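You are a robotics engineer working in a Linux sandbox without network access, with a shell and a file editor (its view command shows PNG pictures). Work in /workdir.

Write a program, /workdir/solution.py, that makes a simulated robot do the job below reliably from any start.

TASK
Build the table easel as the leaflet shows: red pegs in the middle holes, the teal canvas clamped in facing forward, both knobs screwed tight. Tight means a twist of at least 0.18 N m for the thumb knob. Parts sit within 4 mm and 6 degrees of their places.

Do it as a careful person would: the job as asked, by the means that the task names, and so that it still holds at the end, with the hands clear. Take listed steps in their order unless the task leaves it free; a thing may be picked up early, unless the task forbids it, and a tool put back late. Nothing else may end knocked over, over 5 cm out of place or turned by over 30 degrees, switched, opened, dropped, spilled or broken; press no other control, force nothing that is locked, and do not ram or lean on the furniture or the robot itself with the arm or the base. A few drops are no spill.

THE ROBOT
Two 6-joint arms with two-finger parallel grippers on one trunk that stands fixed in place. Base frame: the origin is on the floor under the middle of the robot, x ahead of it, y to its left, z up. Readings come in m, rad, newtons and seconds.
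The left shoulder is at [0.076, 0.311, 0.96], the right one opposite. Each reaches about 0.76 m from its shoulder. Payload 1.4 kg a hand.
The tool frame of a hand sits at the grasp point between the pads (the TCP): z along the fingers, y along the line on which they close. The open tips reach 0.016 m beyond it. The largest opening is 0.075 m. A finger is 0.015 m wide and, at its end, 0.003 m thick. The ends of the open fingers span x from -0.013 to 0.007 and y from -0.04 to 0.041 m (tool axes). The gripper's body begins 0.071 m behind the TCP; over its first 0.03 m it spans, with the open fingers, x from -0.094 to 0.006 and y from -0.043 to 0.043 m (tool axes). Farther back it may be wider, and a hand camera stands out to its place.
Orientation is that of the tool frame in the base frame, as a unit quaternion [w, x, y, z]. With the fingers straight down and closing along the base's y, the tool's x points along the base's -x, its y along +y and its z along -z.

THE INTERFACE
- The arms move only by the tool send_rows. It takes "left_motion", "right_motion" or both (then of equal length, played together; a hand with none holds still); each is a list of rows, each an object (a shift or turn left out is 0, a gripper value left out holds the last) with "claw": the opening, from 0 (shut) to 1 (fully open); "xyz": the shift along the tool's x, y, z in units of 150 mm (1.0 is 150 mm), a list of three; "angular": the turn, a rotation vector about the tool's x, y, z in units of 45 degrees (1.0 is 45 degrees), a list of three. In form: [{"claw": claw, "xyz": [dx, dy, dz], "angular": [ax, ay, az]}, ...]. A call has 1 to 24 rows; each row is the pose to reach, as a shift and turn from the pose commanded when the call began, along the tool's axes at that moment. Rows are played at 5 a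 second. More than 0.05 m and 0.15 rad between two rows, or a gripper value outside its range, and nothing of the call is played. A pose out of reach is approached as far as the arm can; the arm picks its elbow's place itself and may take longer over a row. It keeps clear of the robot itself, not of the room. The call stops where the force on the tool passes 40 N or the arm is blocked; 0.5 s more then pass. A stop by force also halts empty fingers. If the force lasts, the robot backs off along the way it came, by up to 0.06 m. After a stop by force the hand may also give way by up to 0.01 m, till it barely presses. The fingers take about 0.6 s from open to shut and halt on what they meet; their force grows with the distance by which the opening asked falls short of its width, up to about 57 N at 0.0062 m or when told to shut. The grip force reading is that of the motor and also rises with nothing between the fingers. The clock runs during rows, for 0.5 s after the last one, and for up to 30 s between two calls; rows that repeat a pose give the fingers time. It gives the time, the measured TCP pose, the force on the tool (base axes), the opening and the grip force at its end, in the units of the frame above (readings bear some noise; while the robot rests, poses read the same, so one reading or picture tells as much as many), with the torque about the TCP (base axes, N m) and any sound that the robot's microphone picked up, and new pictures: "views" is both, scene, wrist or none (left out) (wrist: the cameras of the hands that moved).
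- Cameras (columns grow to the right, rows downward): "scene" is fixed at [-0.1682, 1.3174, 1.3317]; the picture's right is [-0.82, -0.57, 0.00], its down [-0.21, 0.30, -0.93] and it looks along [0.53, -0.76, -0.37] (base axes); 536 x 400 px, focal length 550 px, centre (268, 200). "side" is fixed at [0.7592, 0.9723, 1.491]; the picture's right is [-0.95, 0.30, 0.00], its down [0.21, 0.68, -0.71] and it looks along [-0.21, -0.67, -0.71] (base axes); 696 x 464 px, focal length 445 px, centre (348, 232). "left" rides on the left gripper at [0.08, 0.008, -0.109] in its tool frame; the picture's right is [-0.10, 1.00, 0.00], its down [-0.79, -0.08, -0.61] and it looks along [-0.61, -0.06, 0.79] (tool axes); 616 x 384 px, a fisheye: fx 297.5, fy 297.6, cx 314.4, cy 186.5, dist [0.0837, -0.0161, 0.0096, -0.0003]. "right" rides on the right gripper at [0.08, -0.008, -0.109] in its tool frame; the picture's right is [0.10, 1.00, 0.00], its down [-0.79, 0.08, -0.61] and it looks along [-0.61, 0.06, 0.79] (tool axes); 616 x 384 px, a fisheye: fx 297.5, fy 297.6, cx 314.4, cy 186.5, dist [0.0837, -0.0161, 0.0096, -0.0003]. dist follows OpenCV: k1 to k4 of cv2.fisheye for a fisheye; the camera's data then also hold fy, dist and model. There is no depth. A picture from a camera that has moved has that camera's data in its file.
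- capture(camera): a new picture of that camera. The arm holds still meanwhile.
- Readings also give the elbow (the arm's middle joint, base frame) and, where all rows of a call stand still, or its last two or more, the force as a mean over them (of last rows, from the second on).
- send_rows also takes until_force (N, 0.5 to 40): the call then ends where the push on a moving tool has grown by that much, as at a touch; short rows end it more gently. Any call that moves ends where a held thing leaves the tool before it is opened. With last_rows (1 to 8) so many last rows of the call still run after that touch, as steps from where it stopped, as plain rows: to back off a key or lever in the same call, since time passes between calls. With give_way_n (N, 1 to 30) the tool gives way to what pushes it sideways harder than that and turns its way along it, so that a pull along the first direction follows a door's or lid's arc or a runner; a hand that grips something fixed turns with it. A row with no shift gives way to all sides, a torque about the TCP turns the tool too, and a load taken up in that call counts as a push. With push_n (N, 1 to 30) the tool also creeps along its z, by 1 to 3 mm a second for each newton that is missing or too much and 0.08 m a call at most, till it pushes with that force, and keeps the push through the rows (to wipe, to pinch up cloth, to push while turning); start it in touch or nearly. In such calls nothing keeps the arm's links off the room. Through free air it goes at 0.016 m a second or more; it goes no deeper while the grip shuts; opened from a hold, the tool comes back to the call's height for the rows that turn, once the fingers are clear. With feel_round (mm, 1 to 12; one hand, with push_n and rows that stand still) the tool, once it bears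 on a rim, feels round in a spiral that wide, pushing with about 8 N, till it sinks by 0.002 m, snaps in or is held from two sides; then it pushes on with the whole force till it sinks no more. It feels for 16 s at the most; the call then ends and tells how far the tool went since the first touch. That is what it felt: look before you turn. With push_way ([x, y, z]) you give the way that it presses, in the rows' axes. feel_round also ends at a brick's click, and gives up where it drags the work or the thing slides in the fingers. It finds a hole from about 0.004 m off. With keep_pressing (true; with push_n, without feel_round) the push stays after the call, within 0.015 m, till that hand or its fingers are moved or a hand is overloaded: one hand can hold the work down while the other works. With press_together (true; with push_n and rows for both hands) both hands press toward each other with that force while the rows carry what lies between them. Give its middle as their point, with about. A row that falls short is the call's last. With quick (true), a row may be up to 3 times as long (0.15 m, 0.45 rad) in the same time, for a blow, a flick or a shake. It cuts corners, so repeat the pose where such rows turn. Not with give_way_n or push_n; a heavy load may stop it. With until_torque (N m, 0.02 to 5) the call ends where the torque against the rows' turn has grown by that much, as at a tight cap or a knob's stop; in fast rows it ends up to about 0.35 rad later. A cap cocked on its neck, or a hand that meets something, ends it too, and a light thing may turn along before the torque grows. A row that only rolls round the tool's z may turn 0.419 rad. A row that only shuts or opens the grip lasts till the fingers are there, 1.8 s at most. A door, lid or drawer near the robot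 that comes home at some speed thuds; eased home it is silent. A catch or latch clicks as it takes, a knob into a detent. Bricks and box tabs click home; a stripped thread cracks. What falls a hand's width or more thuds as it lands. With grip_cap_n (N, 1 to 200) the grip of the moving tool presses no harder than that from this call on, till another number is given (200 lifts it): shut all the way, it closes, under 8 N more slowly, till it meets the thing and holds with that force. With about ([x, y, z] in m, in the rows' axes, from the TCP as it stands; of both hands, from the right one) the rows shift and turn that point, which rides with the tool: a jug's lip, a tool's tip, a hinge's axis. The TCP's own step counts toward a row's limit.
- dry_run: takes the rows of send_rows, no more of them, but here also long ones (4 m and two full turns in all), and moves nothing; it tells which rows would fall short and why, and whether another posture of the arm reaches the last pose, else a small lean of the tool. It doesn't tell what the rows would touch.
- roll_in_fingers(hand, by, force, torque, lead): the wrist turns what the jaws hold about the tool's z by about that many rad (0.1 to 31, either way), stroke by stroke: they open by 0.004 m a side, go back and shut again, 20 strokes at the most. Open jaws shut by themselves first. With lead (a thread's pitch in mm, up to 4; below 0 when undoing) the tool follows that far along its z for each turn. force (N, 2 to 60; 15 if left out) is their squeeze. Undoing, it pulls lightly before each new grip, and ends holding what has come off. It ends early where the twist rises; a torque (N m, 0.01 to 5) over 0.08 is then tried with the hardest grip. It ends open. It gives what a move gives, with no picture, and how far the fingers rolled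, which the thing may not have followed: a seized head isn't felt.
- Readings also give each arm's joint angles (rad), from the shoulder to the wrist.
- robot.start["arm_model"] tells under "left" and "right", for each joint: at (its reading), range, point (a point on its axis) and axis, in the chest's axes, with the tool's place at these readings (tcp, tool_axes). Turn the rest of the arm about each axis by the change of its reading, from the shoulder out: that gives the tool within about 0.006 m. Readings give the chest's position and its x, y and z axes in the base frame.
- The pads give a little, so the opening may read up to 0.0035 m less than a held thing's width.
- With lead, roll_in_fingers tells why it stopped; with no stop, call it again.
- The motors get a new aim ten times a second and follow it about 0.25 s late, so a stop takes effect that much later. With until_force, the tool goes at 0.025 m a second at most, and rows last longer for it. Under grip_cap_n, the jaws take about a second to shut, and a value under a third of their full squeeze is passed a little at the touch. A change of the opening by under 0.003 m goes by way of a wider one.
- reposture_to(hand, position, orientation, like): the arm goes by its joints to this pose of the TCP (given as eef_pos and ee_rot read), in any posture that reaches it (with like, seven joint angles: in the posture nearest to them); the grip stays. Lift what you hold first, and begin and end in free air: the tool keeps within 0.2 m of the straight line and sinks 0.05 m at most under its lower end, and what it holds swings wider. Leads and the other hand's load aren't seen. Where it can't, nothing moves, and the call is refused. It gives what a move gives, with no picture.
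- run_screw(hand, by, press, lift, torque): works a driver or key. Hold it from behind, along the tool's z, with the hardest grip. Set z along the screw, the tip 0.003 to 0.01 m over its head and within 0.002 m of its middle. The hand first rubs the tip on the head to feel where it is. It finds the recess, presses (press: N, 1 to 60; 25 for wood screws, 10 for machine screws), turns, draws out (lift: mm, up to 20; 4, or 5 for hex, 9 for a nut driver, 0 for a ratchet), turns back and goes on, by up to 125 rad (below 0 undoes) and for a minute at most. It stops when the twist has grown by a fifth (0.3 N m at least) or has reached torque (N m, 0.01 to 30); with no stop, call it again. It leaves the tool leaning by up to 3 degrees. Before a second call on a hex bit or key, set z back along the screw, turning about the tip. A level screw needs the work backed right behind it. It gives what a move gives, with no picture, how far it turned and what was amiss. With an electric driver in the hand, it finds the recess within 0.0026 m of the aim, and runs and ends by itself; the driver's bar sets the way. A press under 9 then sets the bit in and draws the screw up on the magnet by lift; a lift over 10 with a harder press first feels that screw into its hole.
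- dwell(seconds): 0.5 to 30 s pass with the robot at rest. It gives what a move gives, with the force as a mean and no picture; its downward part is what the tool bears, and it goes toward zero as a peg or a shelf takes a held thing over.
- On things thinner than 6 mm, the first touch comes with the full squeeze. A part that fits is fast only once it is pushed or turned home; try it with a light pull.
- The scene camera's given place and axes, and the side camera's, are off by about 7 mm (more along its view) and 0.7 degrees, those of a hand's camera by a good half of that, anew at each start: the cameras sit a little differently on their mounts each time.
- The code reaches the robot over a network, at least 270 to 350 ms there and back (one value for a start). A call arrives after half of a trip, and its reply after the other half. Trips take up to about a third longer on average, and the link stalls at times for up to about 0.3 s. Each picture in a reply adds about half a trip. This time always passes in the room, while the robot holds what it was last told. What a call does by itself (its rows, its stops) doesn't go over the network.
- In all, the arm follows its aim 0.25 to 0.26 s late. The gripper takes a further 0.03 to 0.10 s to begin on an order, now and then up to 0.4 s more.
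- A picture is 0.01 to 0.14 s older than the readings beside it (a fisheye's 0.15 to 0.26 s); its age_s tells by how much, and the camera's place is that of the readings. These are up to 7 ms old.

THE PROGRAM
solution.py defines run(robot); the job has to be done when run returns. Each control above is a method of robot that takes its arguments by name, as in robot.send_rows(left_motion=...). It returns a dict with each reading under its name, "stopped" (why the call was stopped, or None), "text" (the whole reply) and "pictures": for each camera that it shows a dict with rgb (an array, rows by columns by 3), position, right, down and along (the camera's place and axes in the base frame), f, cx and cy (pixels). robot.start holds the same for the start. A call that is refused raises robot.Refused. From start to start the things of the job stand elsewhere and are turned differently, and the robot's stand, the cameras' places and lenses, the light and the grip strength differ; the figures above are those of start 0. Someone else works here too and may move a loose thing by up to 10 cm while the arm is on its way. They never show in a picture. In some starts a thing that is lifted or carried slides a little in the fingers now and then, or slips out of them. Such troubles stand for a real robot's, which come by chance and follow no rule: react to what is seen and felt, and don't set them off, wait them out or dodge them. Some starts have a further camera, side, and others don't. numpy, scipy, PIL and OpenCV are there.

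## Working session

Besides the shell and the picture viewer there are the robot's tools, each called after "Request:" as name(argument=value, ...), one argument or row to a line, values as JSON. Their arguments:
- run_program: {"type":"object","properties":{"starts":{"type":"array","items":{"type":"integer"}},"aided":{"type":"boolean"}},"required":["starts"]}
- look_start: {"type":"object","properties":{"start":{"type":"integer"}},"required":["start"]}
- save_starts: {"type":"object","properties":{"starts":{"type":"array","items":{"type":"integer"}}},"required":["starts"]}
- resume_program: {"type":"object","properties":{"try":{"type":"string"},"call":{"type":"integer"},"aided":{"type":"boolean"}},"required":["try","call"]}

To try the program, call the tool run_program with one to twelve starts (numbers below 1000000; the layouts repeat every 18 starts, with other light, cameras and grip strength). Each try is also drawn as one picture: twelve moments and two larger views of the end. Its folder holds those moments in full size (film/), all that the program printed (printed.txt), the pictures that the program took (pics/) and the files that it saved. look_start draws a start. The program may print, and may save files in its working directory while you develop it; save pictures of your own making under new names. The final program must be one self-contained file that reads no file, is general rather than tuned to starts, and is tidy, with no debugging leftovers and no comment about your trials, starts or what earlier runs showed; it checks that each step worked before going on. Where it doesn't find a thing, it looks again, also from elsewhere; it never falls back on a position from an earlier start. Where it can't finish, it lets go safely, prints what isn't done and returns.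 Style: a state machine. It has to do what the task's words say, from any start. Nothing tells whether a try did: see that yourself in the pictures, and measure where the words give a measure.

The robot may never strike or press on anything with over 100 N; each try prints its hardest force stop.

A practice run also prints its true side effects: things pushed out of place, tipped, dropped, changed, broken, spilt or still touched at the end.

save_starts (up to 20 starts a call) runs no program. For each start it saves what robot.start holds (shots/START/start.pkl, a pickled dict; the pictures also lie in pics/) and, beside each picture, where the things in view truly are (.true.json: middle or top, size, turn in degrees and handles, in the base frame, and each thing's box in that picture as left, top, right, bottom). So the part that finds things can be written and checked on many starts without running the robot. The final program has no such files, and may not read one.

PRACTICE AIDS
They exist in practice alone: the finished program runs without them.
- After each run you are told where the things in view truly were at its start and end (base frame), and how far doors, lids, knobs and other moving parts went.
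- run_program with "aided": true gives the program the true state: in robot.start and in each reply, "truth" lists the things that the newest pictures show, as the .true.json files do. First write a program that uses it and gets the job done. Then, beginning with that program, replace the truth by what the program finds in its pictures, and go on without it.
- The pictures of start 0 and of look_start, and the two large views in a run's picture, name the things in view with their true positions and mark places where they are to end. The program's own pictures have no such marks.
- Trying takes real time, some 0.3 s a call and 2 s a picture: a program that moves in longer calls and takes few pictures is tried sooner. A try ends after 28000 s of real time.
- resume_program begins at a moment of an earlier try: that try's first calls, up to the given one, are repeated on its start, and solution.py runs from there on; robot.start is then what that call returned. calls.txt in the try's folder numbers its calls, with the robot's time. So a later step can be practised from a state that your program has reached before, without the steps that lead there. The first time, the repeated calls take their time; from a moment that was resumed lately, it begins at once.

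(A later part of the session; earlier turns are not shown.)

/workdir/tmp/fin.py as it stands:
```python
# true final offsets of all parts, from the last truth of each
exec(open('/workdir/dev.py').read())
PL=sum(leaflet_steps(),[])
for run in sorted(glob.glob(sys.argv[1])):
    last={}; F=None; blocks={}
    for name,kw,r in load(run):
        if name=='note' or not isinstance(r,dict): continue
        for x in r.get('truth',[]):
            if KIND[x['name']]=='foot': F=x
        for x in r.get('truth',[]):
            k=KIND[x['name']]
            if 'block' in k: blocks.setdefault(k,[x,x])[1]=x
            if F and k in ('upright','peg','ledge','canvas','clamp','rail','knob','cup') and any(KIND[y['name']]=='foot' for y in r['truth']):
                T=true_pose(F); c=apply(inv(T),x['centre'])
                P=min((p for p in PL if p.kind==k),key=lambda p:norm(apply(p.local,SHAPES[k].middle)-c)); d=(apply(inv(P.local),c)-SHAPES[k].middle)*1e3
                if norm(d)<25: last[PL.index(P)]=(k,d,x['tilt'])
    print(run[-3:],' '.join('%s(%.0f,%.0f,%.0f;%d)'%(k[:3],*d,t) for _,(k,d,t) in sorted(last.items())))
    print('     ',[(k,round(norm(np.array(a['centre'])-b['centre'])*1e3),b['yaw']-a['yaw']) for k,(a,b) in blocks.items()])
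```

Request:
run_program(
  starts=[142,143,144,145,146,147,148,151,153,155,157,158],
  aided=true,
)

```text
start 142: the program ran to its end; ended at 2017 s after 860 calls; force stops 0; side effects: none; picture: runs/025_start142/film.png
truly, at the start (base frame, m): easel foot middle [0.499, 0.296, 0.769], turned 94.0 degrees; easel upright middle [0.448, 0.467, 0.747], turned -90.0 degrees; stop peg middle [0.465, -0.037, 0.747], turned -71.0 degrees; palette cup middle [0.385, -0.15, 0.754], turned -1.0 degrees; easel upright middle [0.444, 0.506, 0.747], turned -90.0 degrees; stop peg middle [0.574, -0.079, 0.747], turned 77.0 degrees; palette cup middle [0.62, -0.207, 0.754], turned -109.0 degrees; easel ledge middle [0.41, 0.567, 0.75], turned -2.0 degrees; teal canvas middle [0.571, 0.044, 0.797], turned -89.0 degrees; canvas clamp middle [0.36, 0.089, 0.748], turned -40.0 degrees; head rail middle [0.355, -0.02, 0.746], turned 0.0 degrees; thumb knob middle [0.739, 0.071, 0.75], turned 157.0 degrees; thumb knob middle [0.498, 0.02, 0.75], turned 160.0 degrees; canvas block middle [0.571, 0.044, 0.753], turned -89.0 degrees; peg block middle [0.512, -0.125, 0.753], turned -90.0 degrees
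truly, at the end (base frame, m): easel foot middle [0.372, 0.168, 0.769], turned -7.0 degrees; easel upright middle [0.323, 0.181, 0.888], turned 173.0 degrees; stop peg middle [0.32, 0.16, 0.827], turned -13.0 degrees; palette cup middle [0.476, 0.139, 0.85], turned -21.0 degrees; easel upright middle [0.422, 0.169, 0.888], turned 173.0 degrees; palette cup middle [0.265, 0.163, 0.85], turned -129.0 degrees; easel ledge middle [0.37, 0.151, 0.845], turned -7.0 degrees; teal canvas middle [0.371, 0.161, 0.899], turned -7.0 degrees; canvas clamp middle [0.373, 0.18, 0.951], turned -7.0 degrees; head rail middle [0.377, 0.201, 1.003], turned -7.0 degrees; thumb knob middle [0.425, 0.198, 1.019], turned 156.0 degrees; thumb knob middle [0.326, 0.21, 1.019], turned 167.0 degrees
T325 ledge Stopped: the arm fell short of its way
built at call 858
end: t 2016 done 12 of 12 cpu 116 rss 358

start 143: the program ran to its end; ended at 2034 s after 863 calls; force stops 0; side effects: none; picture: runs/025_start143/film.png
truly, at the start (base frame, m): easel foot middle [0.502, 0.199, 0.769], turned -86.0 degrees; easel upright middle [0.44, 0.357, 0.747], turned -94.0 degrees; stop peg middle [0.404, -0.183, 0.747], turned -130.0 degrees; palette cup middle [0.412, -0.255, 0.754], turned -6.0 degrees; easel upright middle [0.446, 0.407, 0.747], turned -91.0 degrees; stop peg middle [0.544, -0.309, 0.747], turned 95.0 degrees; palette cup middle [0.686, 0.005, 0.754], turned 58.0 degrees; easel ledge middle [0.458, 0.483, 0.75], turned -8.0 degrees; teal canvas middle [0.567, -0.032, 0.797], turned -92.0 degrees; canvas clamp middle [0.343, -0.01, 0.748], turned -72.0 degrees; head rail middle [0.429, -0.125, 0.746], turned -171.0 degrees; thumb knob middle [0.322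, -0.165, 0.75], turned 15.0 degrees; thumb knob middle [0.667, -0.203, 0.75], turned -163.0 degrees; peg block middle [0.512, -0.225, 0.753], turned -90.0 degrees; canvas block middle [0.567, -0.032, 0.753], turned -92.0 degrees
truly, at the end (base frame, m): easel foot middle [0.378, -0.01, 0.769], turned -87.0 degrees; easel upright middle [0.382, 0.04, 0.888], turned -87.0 degrees; stop peg middle [0.354, 0.038, 0.827], turned -84.0 degrees; palette cup middle [0.356, 0.095, 0.847], turned -35.0 degrees; easel upright middle [0.388, -0.059, 0.888], turned -87.0 degrees; stop peg middle [0.366, -0.06, 0.827], turned -91.0 degrees; palette cup middle [0.686, 0.005, 0.754], turned 58.0 degrees; easel ledge middle [0.361, -0.011, 0.844], turned -87.0 degrees; teal canvas middle [0.371, -0.01, 0.898], turned -86.0 degrees; canvas clamp middle [0.389, -0.009, 0.95], turned -86.0 degrees; head rail middle [0.41, -0.008, 1.003], turned 94.0 degrees; thumb knob middle [0.41, 0.042, 1.019], turned 49.0 degrees; thumb knob middle [0.416, -0.057, 1.019], turned -141.0 degrees
T394 knob Trouble: the knob is not where it was
T416 knob Trouble: the knob is not where it was
T841 cup Trouble: no hand can bring the cup to its place
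T843 cup Trouble: the easel cannot be slid to a better stand
T845 cup Trouble: no hand can bring the cup to its place
T847 cup Trouble: the easel cannot be slid to a better stand
T849 cup Trouble: no hand can bring the cup to its place
T851 cup Trouble: the easel cannot be slid to a better stand
T853 cup Trouble: no hand can bring the cup to its place
T855 cup Trouble: the easel cannot be slid to a better stand
T857 cup Trouble: no hand can bring the cup to its place
T859 cup Trouble: the easel cannot be slid to a better stand
end: t 2034 done 11 of 12 cpu 122 rss 318

start 144: the program ran to its end; ended at 2708 s after 1239 calls; force stops 0; side effects: none; picture: runs/025_start144/film.png
truly, at the start (base frame, m): easel foot middle [0.528, 0.221, 0.769], turned -94.0 degrees; easel upright middle [0.54, 0.376, 0.747], turned -94.0 degrees; stop peg middle [0.74, 0.046, 0.747], turned 112.0 degrees; palette cup middle [0.427, -0.079, 0.754], turned -113.0 degrees; easel upright middle [0.528, 0.442, 0.747], turned -86.0 degrees; stop peg middle [0.578, -0.293, 0.747], turned -1.0 degrees; palette cup middle [0.568, 0.0, 0.754], turned 176.0 degrees; easel ledge middle [0.55, 0.585, 0.75], turned 143.0 degrees; teal canvas middle [0.665, -0.018, 0.797], turned -90.0 degrees; canvas clamp middle [0.452, 0.021, 0.748], turned 167.0 degrees; head rail middle [0.47, -0.166, 0.746], turned 153.0 degrees; thumb knob middle [0.742, -0.078, 0.75], turned 180.0 degrees; thumb knob middle [0.509, -0.267, 0.75], turned -110.0 degrees; peg block middle [0.612, -0.175, 0.753], turned -90.0 degrees; canvas block middle [0.665, -0.018, 0.753], turned -90.0 degrees
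truly, at the end (base frame, m): easel foot middle [0.506, 0.188, 0.769], turned -92.0 degrees; easel upright middle [0.515, 0.237, 0.888], turned -92.0 degrees; stop peg middle [0.493, 0.139, 0.827], turned 81.0 degrees; palette cup middle [0.486, 0.081, 0.85], turned -10.0 degrees; easel upright middle [0.512, 0.138, 0.888], turned -92.0 degrees; stop peg middle [0.493, 0.238, 0.827], turned 98.0 degrees; palette cup middle [0.492, 0.294, 0.85], turned 114.0 degrees; easel ledge middle [0.489, 0.188, 0.845], turned -92.0 degrees; teal canvas middle [0.5, 0.189, 0.899], turned -92.0 degrees; canvas clamp middle [0.519, 0.188, 0.951], turned -92.0 degrees; head rail middle [0.539, 0.188, 1.003], turned -92.0 degrees; thumb knob middle [0.543, 0.236, 1.018], turned -78.0 degrees; thumb knob middle [0.541, 0.138, 1.018], turned 43.0 degrees
T792 knob Trouble: the knob does not sit in the fingers as it should
built at call 1238
end: t 2707 done 12 of 12 cpu 132 rss 311

start 145: the program ran to its end; ended at 2335 s after 1083 calls; force stops 0; side effects: none; picture: runs/025_start145/film.png
truly, at the start (base frame, m): easel foot middle [0.544, 0.16, 0.769], turned 94.0 degrees; easel upright middle [0.497, 0.352, 0.747], turned -88.0 degrees; stop peg middle [0.57, -0.119, 0.747], turned 8.0 degrees; palette cup middle [0.539, -0.05, 0.754], turned -16.0 degrees; easel upright middle [0.464, 0.412, 0.747], turned -82.0 degrees; stop peg middle [0.466, -0.279, 0.747], turned -116.0 degrees; palette cup middle [0.751, -0.244, 0.754], turned 152.0 degrees; easel ledge middle [0.497, 0.498, 0.75], turned 4.0 degrees; teal canvas middle [0.653, -0.084, 0.797], turned -85.0 degrees; canvas clamp middle [0.434, -0.092, 0.748], turned 49.0 degrees; head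 rail middle [0.329, -0.069, 0.746], turned -78.0 degrees; thumb knob middle [0.371, 0.091, 0.75], turned 146.0 degrees; thumb knob middle [0.5, -0.229, 0.75], turned 122.0 degrees; peg block middle [0.562, -0.225, 0.753], turned -90.0 degrees; canvas block middle [0.653, -0.084, 0.753], turned -85.0 degrees
truly, at the end (base frame, m): easel foot middle [0.454, 0.186, 0.769], turned 50.0 degrees; easel upright middle [0.481, 0.228, 0.888], turned -130.0 degrees; stop peg middle [0.496, 0.216, 0.827], turned -157.0 degrees; palette cup middle [0.399, 0.094, 0.85], turned 107.0 degrees; easel upright middle [0.416, 0.153, 0.888], turned -130.0 degrees; stop peg middle [0.432, 0.139, 0.827], turned 73.0 degrees; palette cup middle [0.535, 0.256, 0.85], turned 82.0 degrees; easel ledge middle [0.467, 0.175, 0.845], turned 50.0 degrees; teal canvas middle [0.459, 0.181, 0.899], turned 50.0 degrees; canvas clamp middle [0.444, 0.194, 0.951], turned 50.0 degrees; head rail middle [0.428, 0.208, 1.003], turned 50.0 degrees; thumb knob middle [0.394, 0.171, 1.018], turned -117.0 degrees; thumb knob middle [0.458, 0.247, 1.018], turned -117.0 degrees
built at call 985
end: t 2335 done 12 of 12 cpu 111 rss 330

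start 146: the program ran to its end; ended at 2604 s after 1156 calls; force stops 0; side effects: none; picture: runs/025_start146/film.png
truly, at the start (base frame, m): easel foot middle [0.575, 0.154, 0.769], turned -88.0 degrees; easel upright middle [0.515, 0.347, 0.747], turned -82.0 degrees; stop peg middle [0.58, -0.092, 0.747], turned 128.0 degrees; palette cup middle [0.418, 0.068, 0.754], turned -4.0 degrees; easel upright middle [0.531, 0.407, 0.747], turned -91.0 degrees; stop peg middle [0.695, -0.219, 0.747], turned -95.0 degrees; palette cup middle [0.544, -0.299, 0.754], turned 88.0 degrees; easel ledge middle [0.51, 0.466, 0.75], turned -1.0 degrees; teal canvas middle [0.664, -0.068, 0.797], turned -89.0 degrees; canvas clamp middle [0.404, 0.191, 0.748], turned -110.0 degrees; head rail middle [0.467, -0.076, 0.746], turned -41.0 degrees; thumb knob middle [0.488, -0.248, 0.75], turned 5.0 degrees; thumb knob middle [0.73, -0.102, 0.75], turned 158.0 degrees
truly, at the end (base frame, m): easel foot middle [0.479, 0.146, 0.769], turned -73.0 degrees; easel upright middle [0.471, 0.196, 0.888], turned -74.0 degrees; stop peg middle [0.482, 0.095, 0.827], turned -76.0 degrees; palette cup middle [0.431, 0.243, 0.85], turned -17.0 degrees; easel upright middle [0.5, 0.1, 0.888], turned -74.0 degrees; stop peg middle [0.452, 0.19, 0.827], turned -69.0 degrees; palette cup middle [0.493, 0.04, 0.85], turned 149.0 degrees; easel ledge middle [0.463, 0.141, 0.845], turned -73.0 degrees; teal canvas middle [0.472, 0.142, 0.899], turned -73.0 degrees; canvas clamp middle [0.49, 0.15, 0.951], turned -73.0 degrees; head rail middle [0.511, 0.155, 1.003], turned -73.0 degrees; thumb knob middle [0.498, 0.204, 1.019], turned 46.0 degrees; thumb knob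 middle [0.527, 0.108, 1.019], turned 177.0 degrees
T323 peg Trouble: the peg stays 19 mm beside its way in
T334 peg Trouble: the peg stays 10 mm beside its way in
built at call 1154
end: t 2604 done 12 of 12 cpu 129 rss 333

start 147: the program ran to its end; ended at 2506 s after 1088 calls; force stops 0; side effects: none; picture: runs/025_start147/film.png
truly, at the start (base frame, m): easel foot middle [0.511, 0.277, 0.769], turned -89.0 degrees; easel upright middle [0.469, 0.432, 0.747], turned -96.0 degrees; stop peg middle [0.427, -0.061, 0.747], turned -73.0 degrees; palette cup middle [0.688, -0.125, 0.754], turned 80.0 degrees; easel upright middle [0.47, 0.549, 0.747], turned -89.0 degrees; stop peg middle [0.351, -0.124, 0.747], turned -177.0 degrees; palette cup middle [0.524, -0.011, 0.754], turned -16.0 degrees; easel ledge middle [0.488, 0.667, 0.75], turned 20.0 degrees; teal canvas middle [0.674, 0.067, 0.797], turned -99.0 degrees; canvas clamp middle [0.454, 0.078, 0.749], turned -7.0 degrees; head rail middle [0.332, 0.072, 0.746], turned -84.0 degrees; thumb knob middle [0.45, 0.004, 0.75], turned 108.0 degrees; thumb knob middle [0.365, -0.071, 0.75], turned -139.0 degrees; canvas block middle [0.674, 0.067, 0.753], turned -99.0 degrees
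truly, at the end (base frame, m): easel foot middle [0.492, 0.254, 0.769], turned -130.0 degrees; easel upright middle [0.529, 0.288, 0.888], turned -130.0 degrees; stop peg middle [0.448, 0.226, 0.828], turned -128.0 degrees; palette cup middle [0.412, 0.184, 0.852], turned 87.0 degrees; easel upright middle [0.466, 0.211, 0.888], turned -130.0 degrees; stop peg middle [0.504, 0.308, 0.826], turned -158.0 degrees; palette cup middle [0.546, 0.348, 0.844], turned -115.0 degrees; easel ledge middle [0.479, 0.266, 0.843], turned -129.0 degrees; teal canvas middle [0.486, 0.259, 0.898], turned -130.0 degrees; canvas clamp middle [0.501, 0.247, 0.949], turned -129.0 degrees; head rail middle [0.517, 0.233, 1.003], turned 50.0 degrees; thumb knob middle [0.488, 0.193, 1.018], turned 154.0 degrees; thumb knob middle [0.552, 0.27, 1.018], turned -55.0 degrees
T212 ledge Trouble: no hand can bring the ledge to its place
built at call 1046
end: t 2505 done 12 of 12 cpu 128 rss 345

start 148: the program ran to its end; ended at 1344 s after 332 calls; force stops 0; side effects: none; picture: runs/025_start148/film.png
truly, at the start (base frame, m): easel foot middle [0.361, 0.294, 0.769], turned -89.0 degrees; easel upright middle [0.358, 0.444, 0.747], turned -92.0 degrees; stop peg middle [0.441, -0.023, 0.747], turned -157.0 degrees; palette cup middle [0.665, 0.0, 0.754], turned 77.0 degrees; easel upright middle [0.382, 0.509, 0.747], turned -95.0 degrees; stop peg middle [0.647, -0.088, 0.747], turned 105.0 degrees; palette cup middle [0.37, 0.019, 0.754], turned -110.0 degrees; easel ledge middle [0.416, 0.681, 0.75], turned -115.0 degrees; teal canvas middle [0.637, 0.159, 0.797], turned -91.0 degrees; canvas clamp middle [0.434, 0.114, 0.749], turned -9.0 degrees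; head rail middle [0.266, -0.023, 0.746], turned 84.0 degrees; thumb knob middle [0.516, 0.029, 0.75], turned -47.0 degrees; thumb knob middle [0.366, -0.092, 0.75], turned -59.0 degrees; canvas block middle [0.637, 0.159, 0.753], turned -91.0 degrees; peg block middle [0.462, -0.125, 0.753], turned -90.0 degrees; easel leaflet middle [0.643, 0.53, 0.873], turned -91.0 degrees
truly, at the end (base frame, m): easel foot middle [0.361, 0.294, 0.769], turned -89.0 degrees; easel upright middle [0.358, 0.444, 0.747], turned -92.0 degrees; stop peg middle [0.441, -0.023, 0.747], turned -157.0 degrees; palette cup middle [0.665, 0.0, 0.754], turned 77.0 degrees; easel upright middle [0.382, 0.509, 0.747], turned -95.0 degrees; stop peg middle [0.647, -0.088, 0.747], turned 105.0 degrees; palette cup middle [0.37, 0.019, 0.754], turned -110.0 degrees; easel ledge middle [0.416, 0.681, 0.75], turned -115.0 degrees; teal canvas middle [0.637, 0.159, 0.797], turned -91.0 degrees; canvas clamp middle [0.434, 0.114, 0.749], turned -9.0 degrees; head rail middle [0.266, -0.023, 0.746], turned 84.0 degrees; thumb knob middle [0.516, 0.029, 0.75], turned -47.0 degrees; thumb knob middle [0.366, -0.092, 0.75], turned -59.0 degrees
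T74 upright Trouble: not found: canvas block, canvas
T110 upright Trouble: not found: ledge
T140 upright Trouble: not found: ledge
T168 upright Trouble: not found: ledge
T193 upright Trouble: not found: ledge
T215 upright Trouble: not found: ledge
T241 upright Trouble: not found: ledge
T265 upright Trouble: not found: ledge
T283 upright Trouble: not found: ledge
T330 upright Trouble: not found: ledge, knob
end: t 1344 done 0 of 12 cpu 682 rss 1007

start 151: the program ran to its end; ended at 2809 s after 1223 calls; force stops 0; side effects: none; picture: runs/025_start151/film.png
truly, at the start (base frame, m): easel foot middle [0.551, 0.231, 0.769], turned -88.0 degrees; easel upright middle [0.518, 0.41, 0.747], turned -93.0 degrees; stop peg middle [0.49, -0.225, 0.747], turned 61.0 degrees; palette cup middle [0.632, 0.017, 0.754], turned 143.0 degrees; easel upright middle [0.541, 0.466, 0.747], turned -91.0 degrees; stop peg middle [0.717, -0.195, 0.747], turned 2.0 degrees; palette cup middle [0.584, -0.274, 0.754], turned 101.0 degrees; easel ledge middle [0.521, 0.542, 0.75], turned -5.0 degrees; teal canvas middle [0.767, 0.116, 0.797], turned -102.0 degrees; canvas clamp middle [0.457, 0.032, 0.748], turned 2.0 degrees; head rail middle [0.506, -0.066, 0.746], turned -172.0 degrees; thumb knob middle [0.396, 0.117, 0.75], turned -61.0 degrees; thumb knob middle [0.462, -0.133, 0.75], turned 55.0 degrees; peg block middle [0.612, -0.175, 0.753], turned -90.0 degrees
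truly, at the end (base frame, m): easel foot middle [0.492, 0.152, 0.769], turned 125.0 degrees; easel upright middle [0.515, 0.108, 0.888], turned 124.0 degrees; stop peg middle [0.531, 0.118, 0.827], turned 130.0 degrees; palette cup middle [0.446, 0.249, 0.85], turned 51.0 degrees; easel upright middle [0.458, 0.189, 0.888], turned 125.0 degrees; stop peg middle [0.475, 0.2, 0.827], turned 99.0 degrees; palette cup middle [0.567, 0.075, 0.85], turned -164.0 degrees; easel ledge middle [0.506, 0.162, 0.845], turned 125.0 degrees; teal canvas middle [0.497, 0.158, 0.899], turned 125.0 degrees; canvas clamp middle [0.483, 0.146, 0.951], turned 125.0 degrees; head rail middle [0.465, 0.134, 1.003], turned 125.0 degrees; thumb knob middle [0.435, 0.173, 1.019], turned -81.0 degrees; thumb knob middle [0.492, 0.092, 1.019], turned 29.0 degrees
T1109 cup Trouble: the fingers stop 7 mm from their place on the foot
T1126 cup Trouble: the jaws are empty: the foot has slipped out
built at call 1222
end: t 2808 done 12 of 12 cpu 134 rss 328

start 153: the program ran to its end; ended at 2441 s after 1110 calls; force stops 0; side effects: none; picture: runs/025_start153/film.png
truly, at the start (base frame, m): easel foot middle [0.531, 0.166, 0.769], turned -81.0 degrees; easel upright middle [0.543, 0.355, 0.747], turned -88.0 degrees; stop peg middle [0.507, -0.145, 0.747], turned 89.0 degrees; palette cup middle [0.424, -0.167, 0.754], turned -118.0 degrees; easel upright middle [0.554, 0.438, 0.747], turned -91.0 degrees; stop peg middle [0.501, -0.277, 0.747], turned -90.0 degrees; palette cup middle [0.725, -0.262, 0.754], turned 57.0 degrees; easel ledge middle [0.541, 0.555, 0.75], turned 15.0 degrees; teal canvas middle [0.636, -0.075, 0.797], turned -96.0 degrees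; canvas clamp middle [0.474, -0.047, 0.749], turned -5.0 degrees; head rail middle [0.461, -0.106, 0.746], turned 0.0 degrees; thumb knob middle [0.563, -0.288, 0.75], turned -9.0 degrees; thumb knob middle [0.725, 0.026, 0.75], turned -164.0 degrees
truly, at the end (base frame, m): easel foot middle [0.496, 0.283, 0.769], turned 119.0 degrees; easel upright middle [0.514, 0.236, 0.888], turned 119.0 degrees; stop peg middle [0.531, 0.245, 0.827], turned 146.0 degrees; palette cup middle [0.459, 0.383, 0.85], turned -104.0 degrees; easel upright middle [0.466, 0.323, 0.888], turned 119.0 degrees; stop peg middle [0.483, 0.332, 0.827], turned 111.0 degrees; palette cup middle [0.562, 0.199, 0.85], turned -148.0 degrees; easel ledge middle [0.511, 0.291, 0.845], turned 119.0 degrees; teal canvas middle [0.502, 0.286, 0.899], turned 119.0 degrees; canvas clamp middle [0.485, 0.277, 0.951], turned 119.0 degrees; head rail middle [0.467, 0.266, 1.003], turned -61.0 degrees; thumb knob middle [0.489, 0.222, 1.019], turned -58.0 degrees; thumb knob middle [0.44, 0.309, 1.019], turned -98.0 degrees
T258 ledge Trouble: no hand can bring the ledge to its place
built at call 1108
end: t 2440 done 12 of 12 cpu 137 rss 327

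start 155: the program ran to its end; ended at 2302 s after 1015 calls; force stops 0; side effects: none; picture: runs/025_start155/film.png
truly, at the start (base frame, m): easel foot middle [0.522, 0.256, 0.769], turned -174.0 degrees; easel upright middle [0.479, 0.406, 0.747], turned -91.0 degrees; stop peg middle [0.539, -0.129, 0.764], turned 15.0 degrees; palette cup middle [0.389, -0.198, 0.754], turned -30.0 degrees; easel upright middle [0.477, 0.463, 0.747], turned -93.0 degrees; stop peg middle [0.68, -0.282, 0.747], turned 25.0 degrees; palette cup middle [0.7, -0.174, 0.754], turned 164.0 degrees; easel ledge middle [0.489, 0.573, 0.75], turned 158.0 degrees; teal canvas middle [0.622, 0.014, 0.797], turned -90.0 degrees; canvas clamp middle [0.506, 0.028, 0.748], turned 112.0 degrees; head rail middle [0.718, -0.05, 0.746], turned -80.0 degrees; thumb knob middle [0.387, 0.048, 0.75], turned 88.0 degrees; thumb knob middle [0.393, -0.071, 0.75], turned 109.0 degrees; peg block middle [0.561, -0.149, 0.753], turned -85.0 degrees; canvas block middle [0.622, 0.014, 0.753], turned -90.0 degrees
truly, at the end (base frame, m): easel foot middle [0.442, 0.15, 0.769], turned -95.0 degrees; easel upright middle [0.454, 0.199, 0.888], turned -96.0 degrees; stop peg middle [0.433, 0.201, 0.827], turned -100.0 degrees; palette cup middle [0.416, 0.047, 0.85], turned 114.0 degrees; easel upright middle [0.445, 0.1, 0.888], turned -96.0 degrees; stop peg middle [0.425, 0.102, 0.827], turned -88.0 degrees; palette cup middle [0.435, 0.258, 0.85], turned 112.0 degrees; easel ledge middle [0.426, 0.152, 0.845], turned -96.0 degrees; teal canvas middle [0.436, 0.152, 0.899], turned -95.0 degrees; canvas clamp middle [0.455, 0.149, 0.951], turned -95.0 degrees; head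 rail middle [0.475, 0.148, 1.003], turned 84.0 degrees; thumb knob middle [0.474, 0.097, 1.019], turned -179.0 degrees; thumb knob middle [0.483, 0.196, 1.019], turned -148.0 degrees
T269 ledge Trouble: the ledge cannot go into its place as it is held
T269 ledge Trouble: the ledge cannot go into its place as it is held
built at call 1013
end: t 2301 done 12 of 12 cpu 111 rss 323

start 157: the program ran to its end; ended at 2795 s after 1245 calls; force stops 0; side effects: none; picture: runs/025_start157/film.png
truly, at the start (base frame, m): easel foot middle [0.505, 0.132, 0.769], turned -75.0 degrees; easel upright middle [0.481, 0.308, 0.747], turned -93.0 degrees; stop peg middle [0.53, -0.17, 0.747], turned 43.0 degrees; palette cup middle [0.487, -0.319, 0.754], turned 166.0 degrees; easel upright middle [0.509, 0.367, 0.747], turned -89.0 degrees; stop peg middle [0.735, -0.366, 0.747], turned 160.0 degrees; palette cup middle [0.418, -0.241, 0.754], turned 67.0 degrees; easel ledge middle [0.501, 0.47, 0.75], turned -161.0 degrees; teal canvas middle [0.615, -0.118, 0.797], turned -90.0 degrees; canvas clamp middle [0.704, -0.035, 0.748], turned 106.0 degrees; head rail middle [0.49, -0.067, 0.746], turned -29.0 degrees; thumb knob middle [0.691, -0.179, 0.75], turned -40.0 degrees; thumb knob middle [0.346, -0.146, 0.75], turned 30.0 degrees; peg block middle [0.562, -0.275, 0.753], turned -90.0 degrees; canvas block middle [0.615, -0.118, 0.753], turned -90.0 degrees
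truly, at the end (base frame, m): easel foot middle [0.463, 0.146, 0.769], turned 135.0 degrees; easel upright middle [0.422, 0.176, 0.888], turned 135.0 degrees; stop peg middle [0.507, 0.12, 0.827], turned -52.0 degrees; palette cup middle [0.551, 0.083, 0.85], turned -103.0 degrees; easel upright middle [0.493, 0.106, 0.888], turned 135.0 degrees; stop peg middle [0.437, 0.19, 0.827], turned 136.0 degrees; palette cup middle [0.399, 0.232, 0.85], turned 53.0 degrees; easel ledge middle [0.475, 0.158, 0.845], turned 135.0 degrees; teal canvas middle [0.469, 0.151, 0.899], turned 135.0 degrees; canvas clamp middle [0.454, 0.137, 0.951], turned 135.0 degrees; head rail middle [0.44, 0.122, 1.003], turned -45.0 degrees; thumb knob middle [0.402, 0.155, 1.019], turned 8.0 degrees; thumb knob middle [0.473, 0.086, 1.019], turned 49.0 degrees
T426 ledge Trouble: no hand can bring the ledge to its place
T1054 cup Trouble: no clear way for the left arm
built at call 1209
end: t 2795 done 12 of 12 cpu 188 rss 374

start 158: the program ran to its end; ended at 4019 s after 1508 calls; force stops 1, the hardest at 40 N; side effects: none; picture: runs/025_start158/film.png
truly, at the start (base frame, m): easel foot middle [0.538, 0.236, 0.769], turned -178.0 degrees; easel upright middle [0.531, 0.405, 0.747], turned -84.0 degrees; stop peg middle [0.474, -0.128, 0.764], turned -94.0 degrees; palette cup middle [0.396, -0.179, 0.754], turned 16.0 degrees; easel upright middle [0.544, 0.456, 0.747], turned -90.0 degrees; stop peg middle [0.641, -0.199, 0.747], turned 112.0 degrees; palette cup middle [0.615, -0.077, 0.754], turned -168.0 degrees; easel ledge middle [0.538, 0.558, 0.75], turned 165.0 degrees; teal canvas middle [0.756, 0.113, 0.797], turned -103.0 degrees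; canvas clamp middle [0.45, 0.059, 0.749], turned 29.0 degrees; head rail middle [0.492, -0.043, 0.746], turned 0.0 degrees; thumb knob middle [0.416, -0.12, 0.75], turned -162.0 degrees; thumb knob middle [0.602, -0.011, 0.75], turned -7.0 degrees; peg block middle [0.472, -0.152, 0.753], turned -94.0 degrees
truly, at the end (base frame, m): easel foot middle [0.537, 0.232, 0.769], turned -172.0 degrees; easel upright middle [0.489, 0.217, 0.888], turned -172.0 degrees; palette cup middle [0.396, -0.179, 0.754], turned 16.0 degrees; easel upright middle [0.588, 0.232, 0.888], turned -171.0 degrees; stop peg middle [0.486, 0.238, 0.827], turned 180.0 degrees; palette cup middle [0.615, -0.077, 0.754], turned -168.0 degrees; easel ledge middle [0.534, 0.248, 0.845], turned -172.0 degrees; teal canvas middle [0.535, 0.239, 0.899], turned -172.0 degrees; canvas clamp middle [0.539, 0.22, 0.951], turned -172.0 degrees; head rail middle [0.543, 0.199, 1.003], turned 8.0 degrees; thumb knob middle [0.592, 0.203, 1.019], turned -124.0 degrees; thumb knob middle [0.639, -0.006, 0.754], turned 171.0 degrees
T576 canvas Trouble: the cup is not where it was
T660 canvas Trouble: the canvas block is not where it was
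T1311 knob Trouble: the knob is not where it was
T1348 knob Trouble: the knob is nowhere to be seen
T1351 knob Trouble: the knob is not where it was
T1385 knob Trouble: the knob is nowhere to be seen
T1387 knob Trouble: the knob is not where it was
T1423 knob Trouble: the knob is nowhere to be seen
T1428 knob Trouble: the knob is not where it was
T1463 knob Trouble: the knob is nowhere to be seen
T1467 knob Trouble: the knob is not where it was
T1507 knob Trouble: the knob is nowhere to be seen
end: t 4019 done 9 of 12 cpu 326 rss 339
```

```bash
cd /workdir && cat tmp/dryall.txt | tail -40; export OMP_NUM_THREADS=1 OPENBLAS_NUM_THREADS=1; PYTHONPATH=$PYTHONPATH:/workdir python3 tmp/fin.py 'runs/025_*' 2>&1 | tail -60; wc -l src/*.py; ps aux | grep python | head
```

```text
0 cpu 65 robot 1252 push 4 slide 2 clear 0 take 18 troubles 0 The easel is built.
2 cpu 57 robot 1178 push 1 slide 2 clear 1 take 18 troubles 0 The easel is built.
4 cpu 39 robot 129 push 1 slide 0 clear 0 take 7 troubles 5 == RECOVER upright 1 call 44 t 129 cpu 161
5 cpu 42 robot 964 push 0 slide 1 clear 0 take 16 troubles 0 The easel is built.
6 cpu 37 robot 974 push 0 slide 2 clear 0 take 14 troubles 0 The easel is built.
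7 cpu 75 robot 1321 push 3 slide 7 clear 0 take 16 troubles 1 The easel is built.
8 cpu 49 robot 1140 push 0 slide 3 clear 0 take 16 troubles 0 The easel is built.
9 cpu 54 robot 1166 push 1 slide 2 clear 0 take 17 troubles 0 The easel is built.
10 cpu 43 robot 985 push 0 slide 3 clear 0 take 14 troubles 0 The easel is built.
11 cpu 45 robot 1133 push 3 slide 1 clear 0 take 16 troubles 0 The easel is built.
12 cpu 41 robot 1058 push 0 slide 2 clear 0 take 16 troubles 0 The easel is built.
13 cpu 80 robot 1203 push 3 slide 2 clear 0 take 18 troubles 1 The easel is built.
14 cpu 51 robot 1074 push 2 slide 2 clear 1 take 15 troubles 0 The easel is built.
15 cpu 43 robot 1061 push 0 slide 2 clear 0 take 16 troubles 1 The easel is built.
16 cpu 52 robot 1225 push 2 slide 1 clear 0 take 17 troubles 0 The easel is built.
17 cpu 55 robot 1202 push 0 slide 5 clear 0 take 15 troubles 1 The easel is built.
1 cpu 40 robot 1128 push 0 slide 4 clear 0 take 17 troubles 0 The easel is built.
3 cpu 41 robot 983 push 0 slide 2 clear 0 take 14 troubles 0 The easel is built.
142 upr(-0,0,-0;12) upr(-0,0,-0;12) peg(-1,-1,3;83) peg(-0,-0,1;83) led(0,-0,-1;8) can(-0,0,-1;14) cla(-0,1,-2;14) rai(1,2,-0;12) kno(-1,2,-0;12) kno(-1,2,-0;12) cup(0,-1,-0;8) cup(1,1,0;8)
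      [('canvas block', 2, 0.0), ('peg block', 0, 0.0)]
143 upr(0,0,-0;12) upr(-1,1,-0;12) peg(1,-2,10;88) peg(-1,-1,3;83) led(0,0,-2;12) can(-0,1,-2;12) cla(-0,0,-3;12) rai(-0,1,-1;12) kno(-0,0,-0;12) kno(-1,1,-0;12) cup(-0,1,-3;12)
      [('peg block', 0, 0.0), ('canvas block', 4, 0.0)]
144 upr(1,1,-0;13) upr(-0,1,-0;13) peg(0,-1,3;83) peg(-1,-0,-0;82) led(1,-0,-1;8) can(-1,1,-1;13) cla(-0,2,-1;13) rai(-1,2,-0;13) kno(1,1,-1;13) kno(-1,2,-1;13) cup(1,-1,-0;8) cup(2,1,0;8)
      [('peg block', 0, 0.0), ('canvas block', 25, -11.0)]
145 upr(0,1,-0;13) upr(-0,-0,-0;13) peg(-0,-1,2;83) peg(-0,-1,1;83) led(-0,-0,-1;8) can(-1,0,-1;14) cla(-0,2,-2;14) rai(0,3,-0;13) kno(-0,2,-1;13) kno(-1,2,-1;13) cup(0,-0,0;8) cup(-0,-0,-0;8)
      [('peg block', 0, 0.0), ('canvas block', 13, 13.0)]
146 upr(-0,0,-0;12) upr(0,0,-0;12) peg(0,-1,1;83) peg(-0,-0,1;83) led(0,0,-1;8) can(2,-0,-1;14) cla(-1,1,-2;14) rai(1,2,-0;12) kno(0,1,-0;12) kno(0,0,-0;12) cup(-1,-1,-0;8) cup(-1,-1,-0;8)
      [('canvas block', 22, 11.0), ('peg block', 0, 0.0)]
147 upr(0,-0,-0;13) upr(-0,1,-0;13) peg(1,-4,14;97) peg(-0,-0,4;82) led(-1,-0,-3;9) can(0,-0,-2;13) cla(-0,1,-4;13) rai(0,2,-1;13) kno(-1,1,-1;13) kno(-1,2,-1;13) cup(-1,-1,-6;9) cup(-1,0,2;9)
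      [('canvas block', 3, -5.0), ('peg block', 0, 0.0)]
148 
      [('canvas block', 0, 0.0), ('peg block', 0, 0.0)]
151 upr(1,-0,-0;12) upr(-0,0,-0;12) peg(-0,-1,1;83) peg(-1,-1,2;83) led(0,-0,-1;7) can(2,-0,-1;13) cla(0,0,-2;13) rai(1,1,-1;12) kno(1,-0,-0;12) kno(-0,0,-0;12) cup(-0,-0,-0;7) cup(-0,-1,-0;7)
      [('peg block', 0, 0.0), ('canvas block', 34, -20.0)]
153 upr(0,0,-0;12) upr(-0,0,-0;12) peg(-0,-0,1;83) peg(-1,-1,1;83) led(-0,-0,-1;8) can(-0,1,-1;13) cla(0,2,-2;13) rai(-1,2,-0;12) kno(0,1,-0;12) kno(-0,2,-0;12) cup(1,-0,0;8) cup(-1,1,0;8)
      [('canvas block', 0, 0.0), ('peg block', 0, 0.0)]
155 upr(0,1,-0;12) upr(-0,1,-0;12) peg(-0,-1,2;83) peg(-1,-1,1;83) led(-1,1,-1;8) can(-1,1,-1;13) cla(-0,2,-1;13) rai(-1,2,-0;12) kno(1,2,0;12) kno(0,2,-0;12) cup(-1,0,0;8) cup(-1,-0,0;8)
      [('peg block', 1, -1.0), ('canvas block', 9, -8.0)]
157 upr(1,0,-0;12) upr(0,1,-0;12) peg(1,-1,1;83) peg(-1,-1,1;83) led(0,-0,-1;7) can(-1,-0,-1;14) cla(-0,2,-2;14) rai(-1,2,-0;12) kno(1,1,-0;12) kno(-1,2,-0;12) cup(-1,-1,-0;7) cup(0,1,0;7)
      [('peg block', 0, 0.0), ('canvas block', 0, -1.0)]
158 upr(-1,0,-0;12) upr(-0,2,-0;12) peg(-0,-0,1;82) peg(-0,-1,2;83) led(1,1,-1;8) can(1,0,-1;14) cla(-0,1,-2;14) rai(-1,2,-0;12) kno(-0,2,-0;12)
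      [('peg block', 4, 2.0), ('canvas block', 47, -32.0)]
   165 src/a_geom.py
   152 src/b_shapes.py
   123 src/c_parts.py
   222 src/d_vision.py
   336 src/e_belief.py
   323 src/f_motion.py
    92 src/g_survey.py
   219 src/ga_finding.py
   376 src/h_plans.py
   198 src/i_stand.py
   270 src/j_hands.py
   376 src/k_fitting.py
   137 src/l_screwing.py
   252 src/m_pushing.py
   555 src/n_job.py
  3796 total
agent     2565  0.0  0.0   4320  2652 ?        S    14:28   0:00 grep python
```

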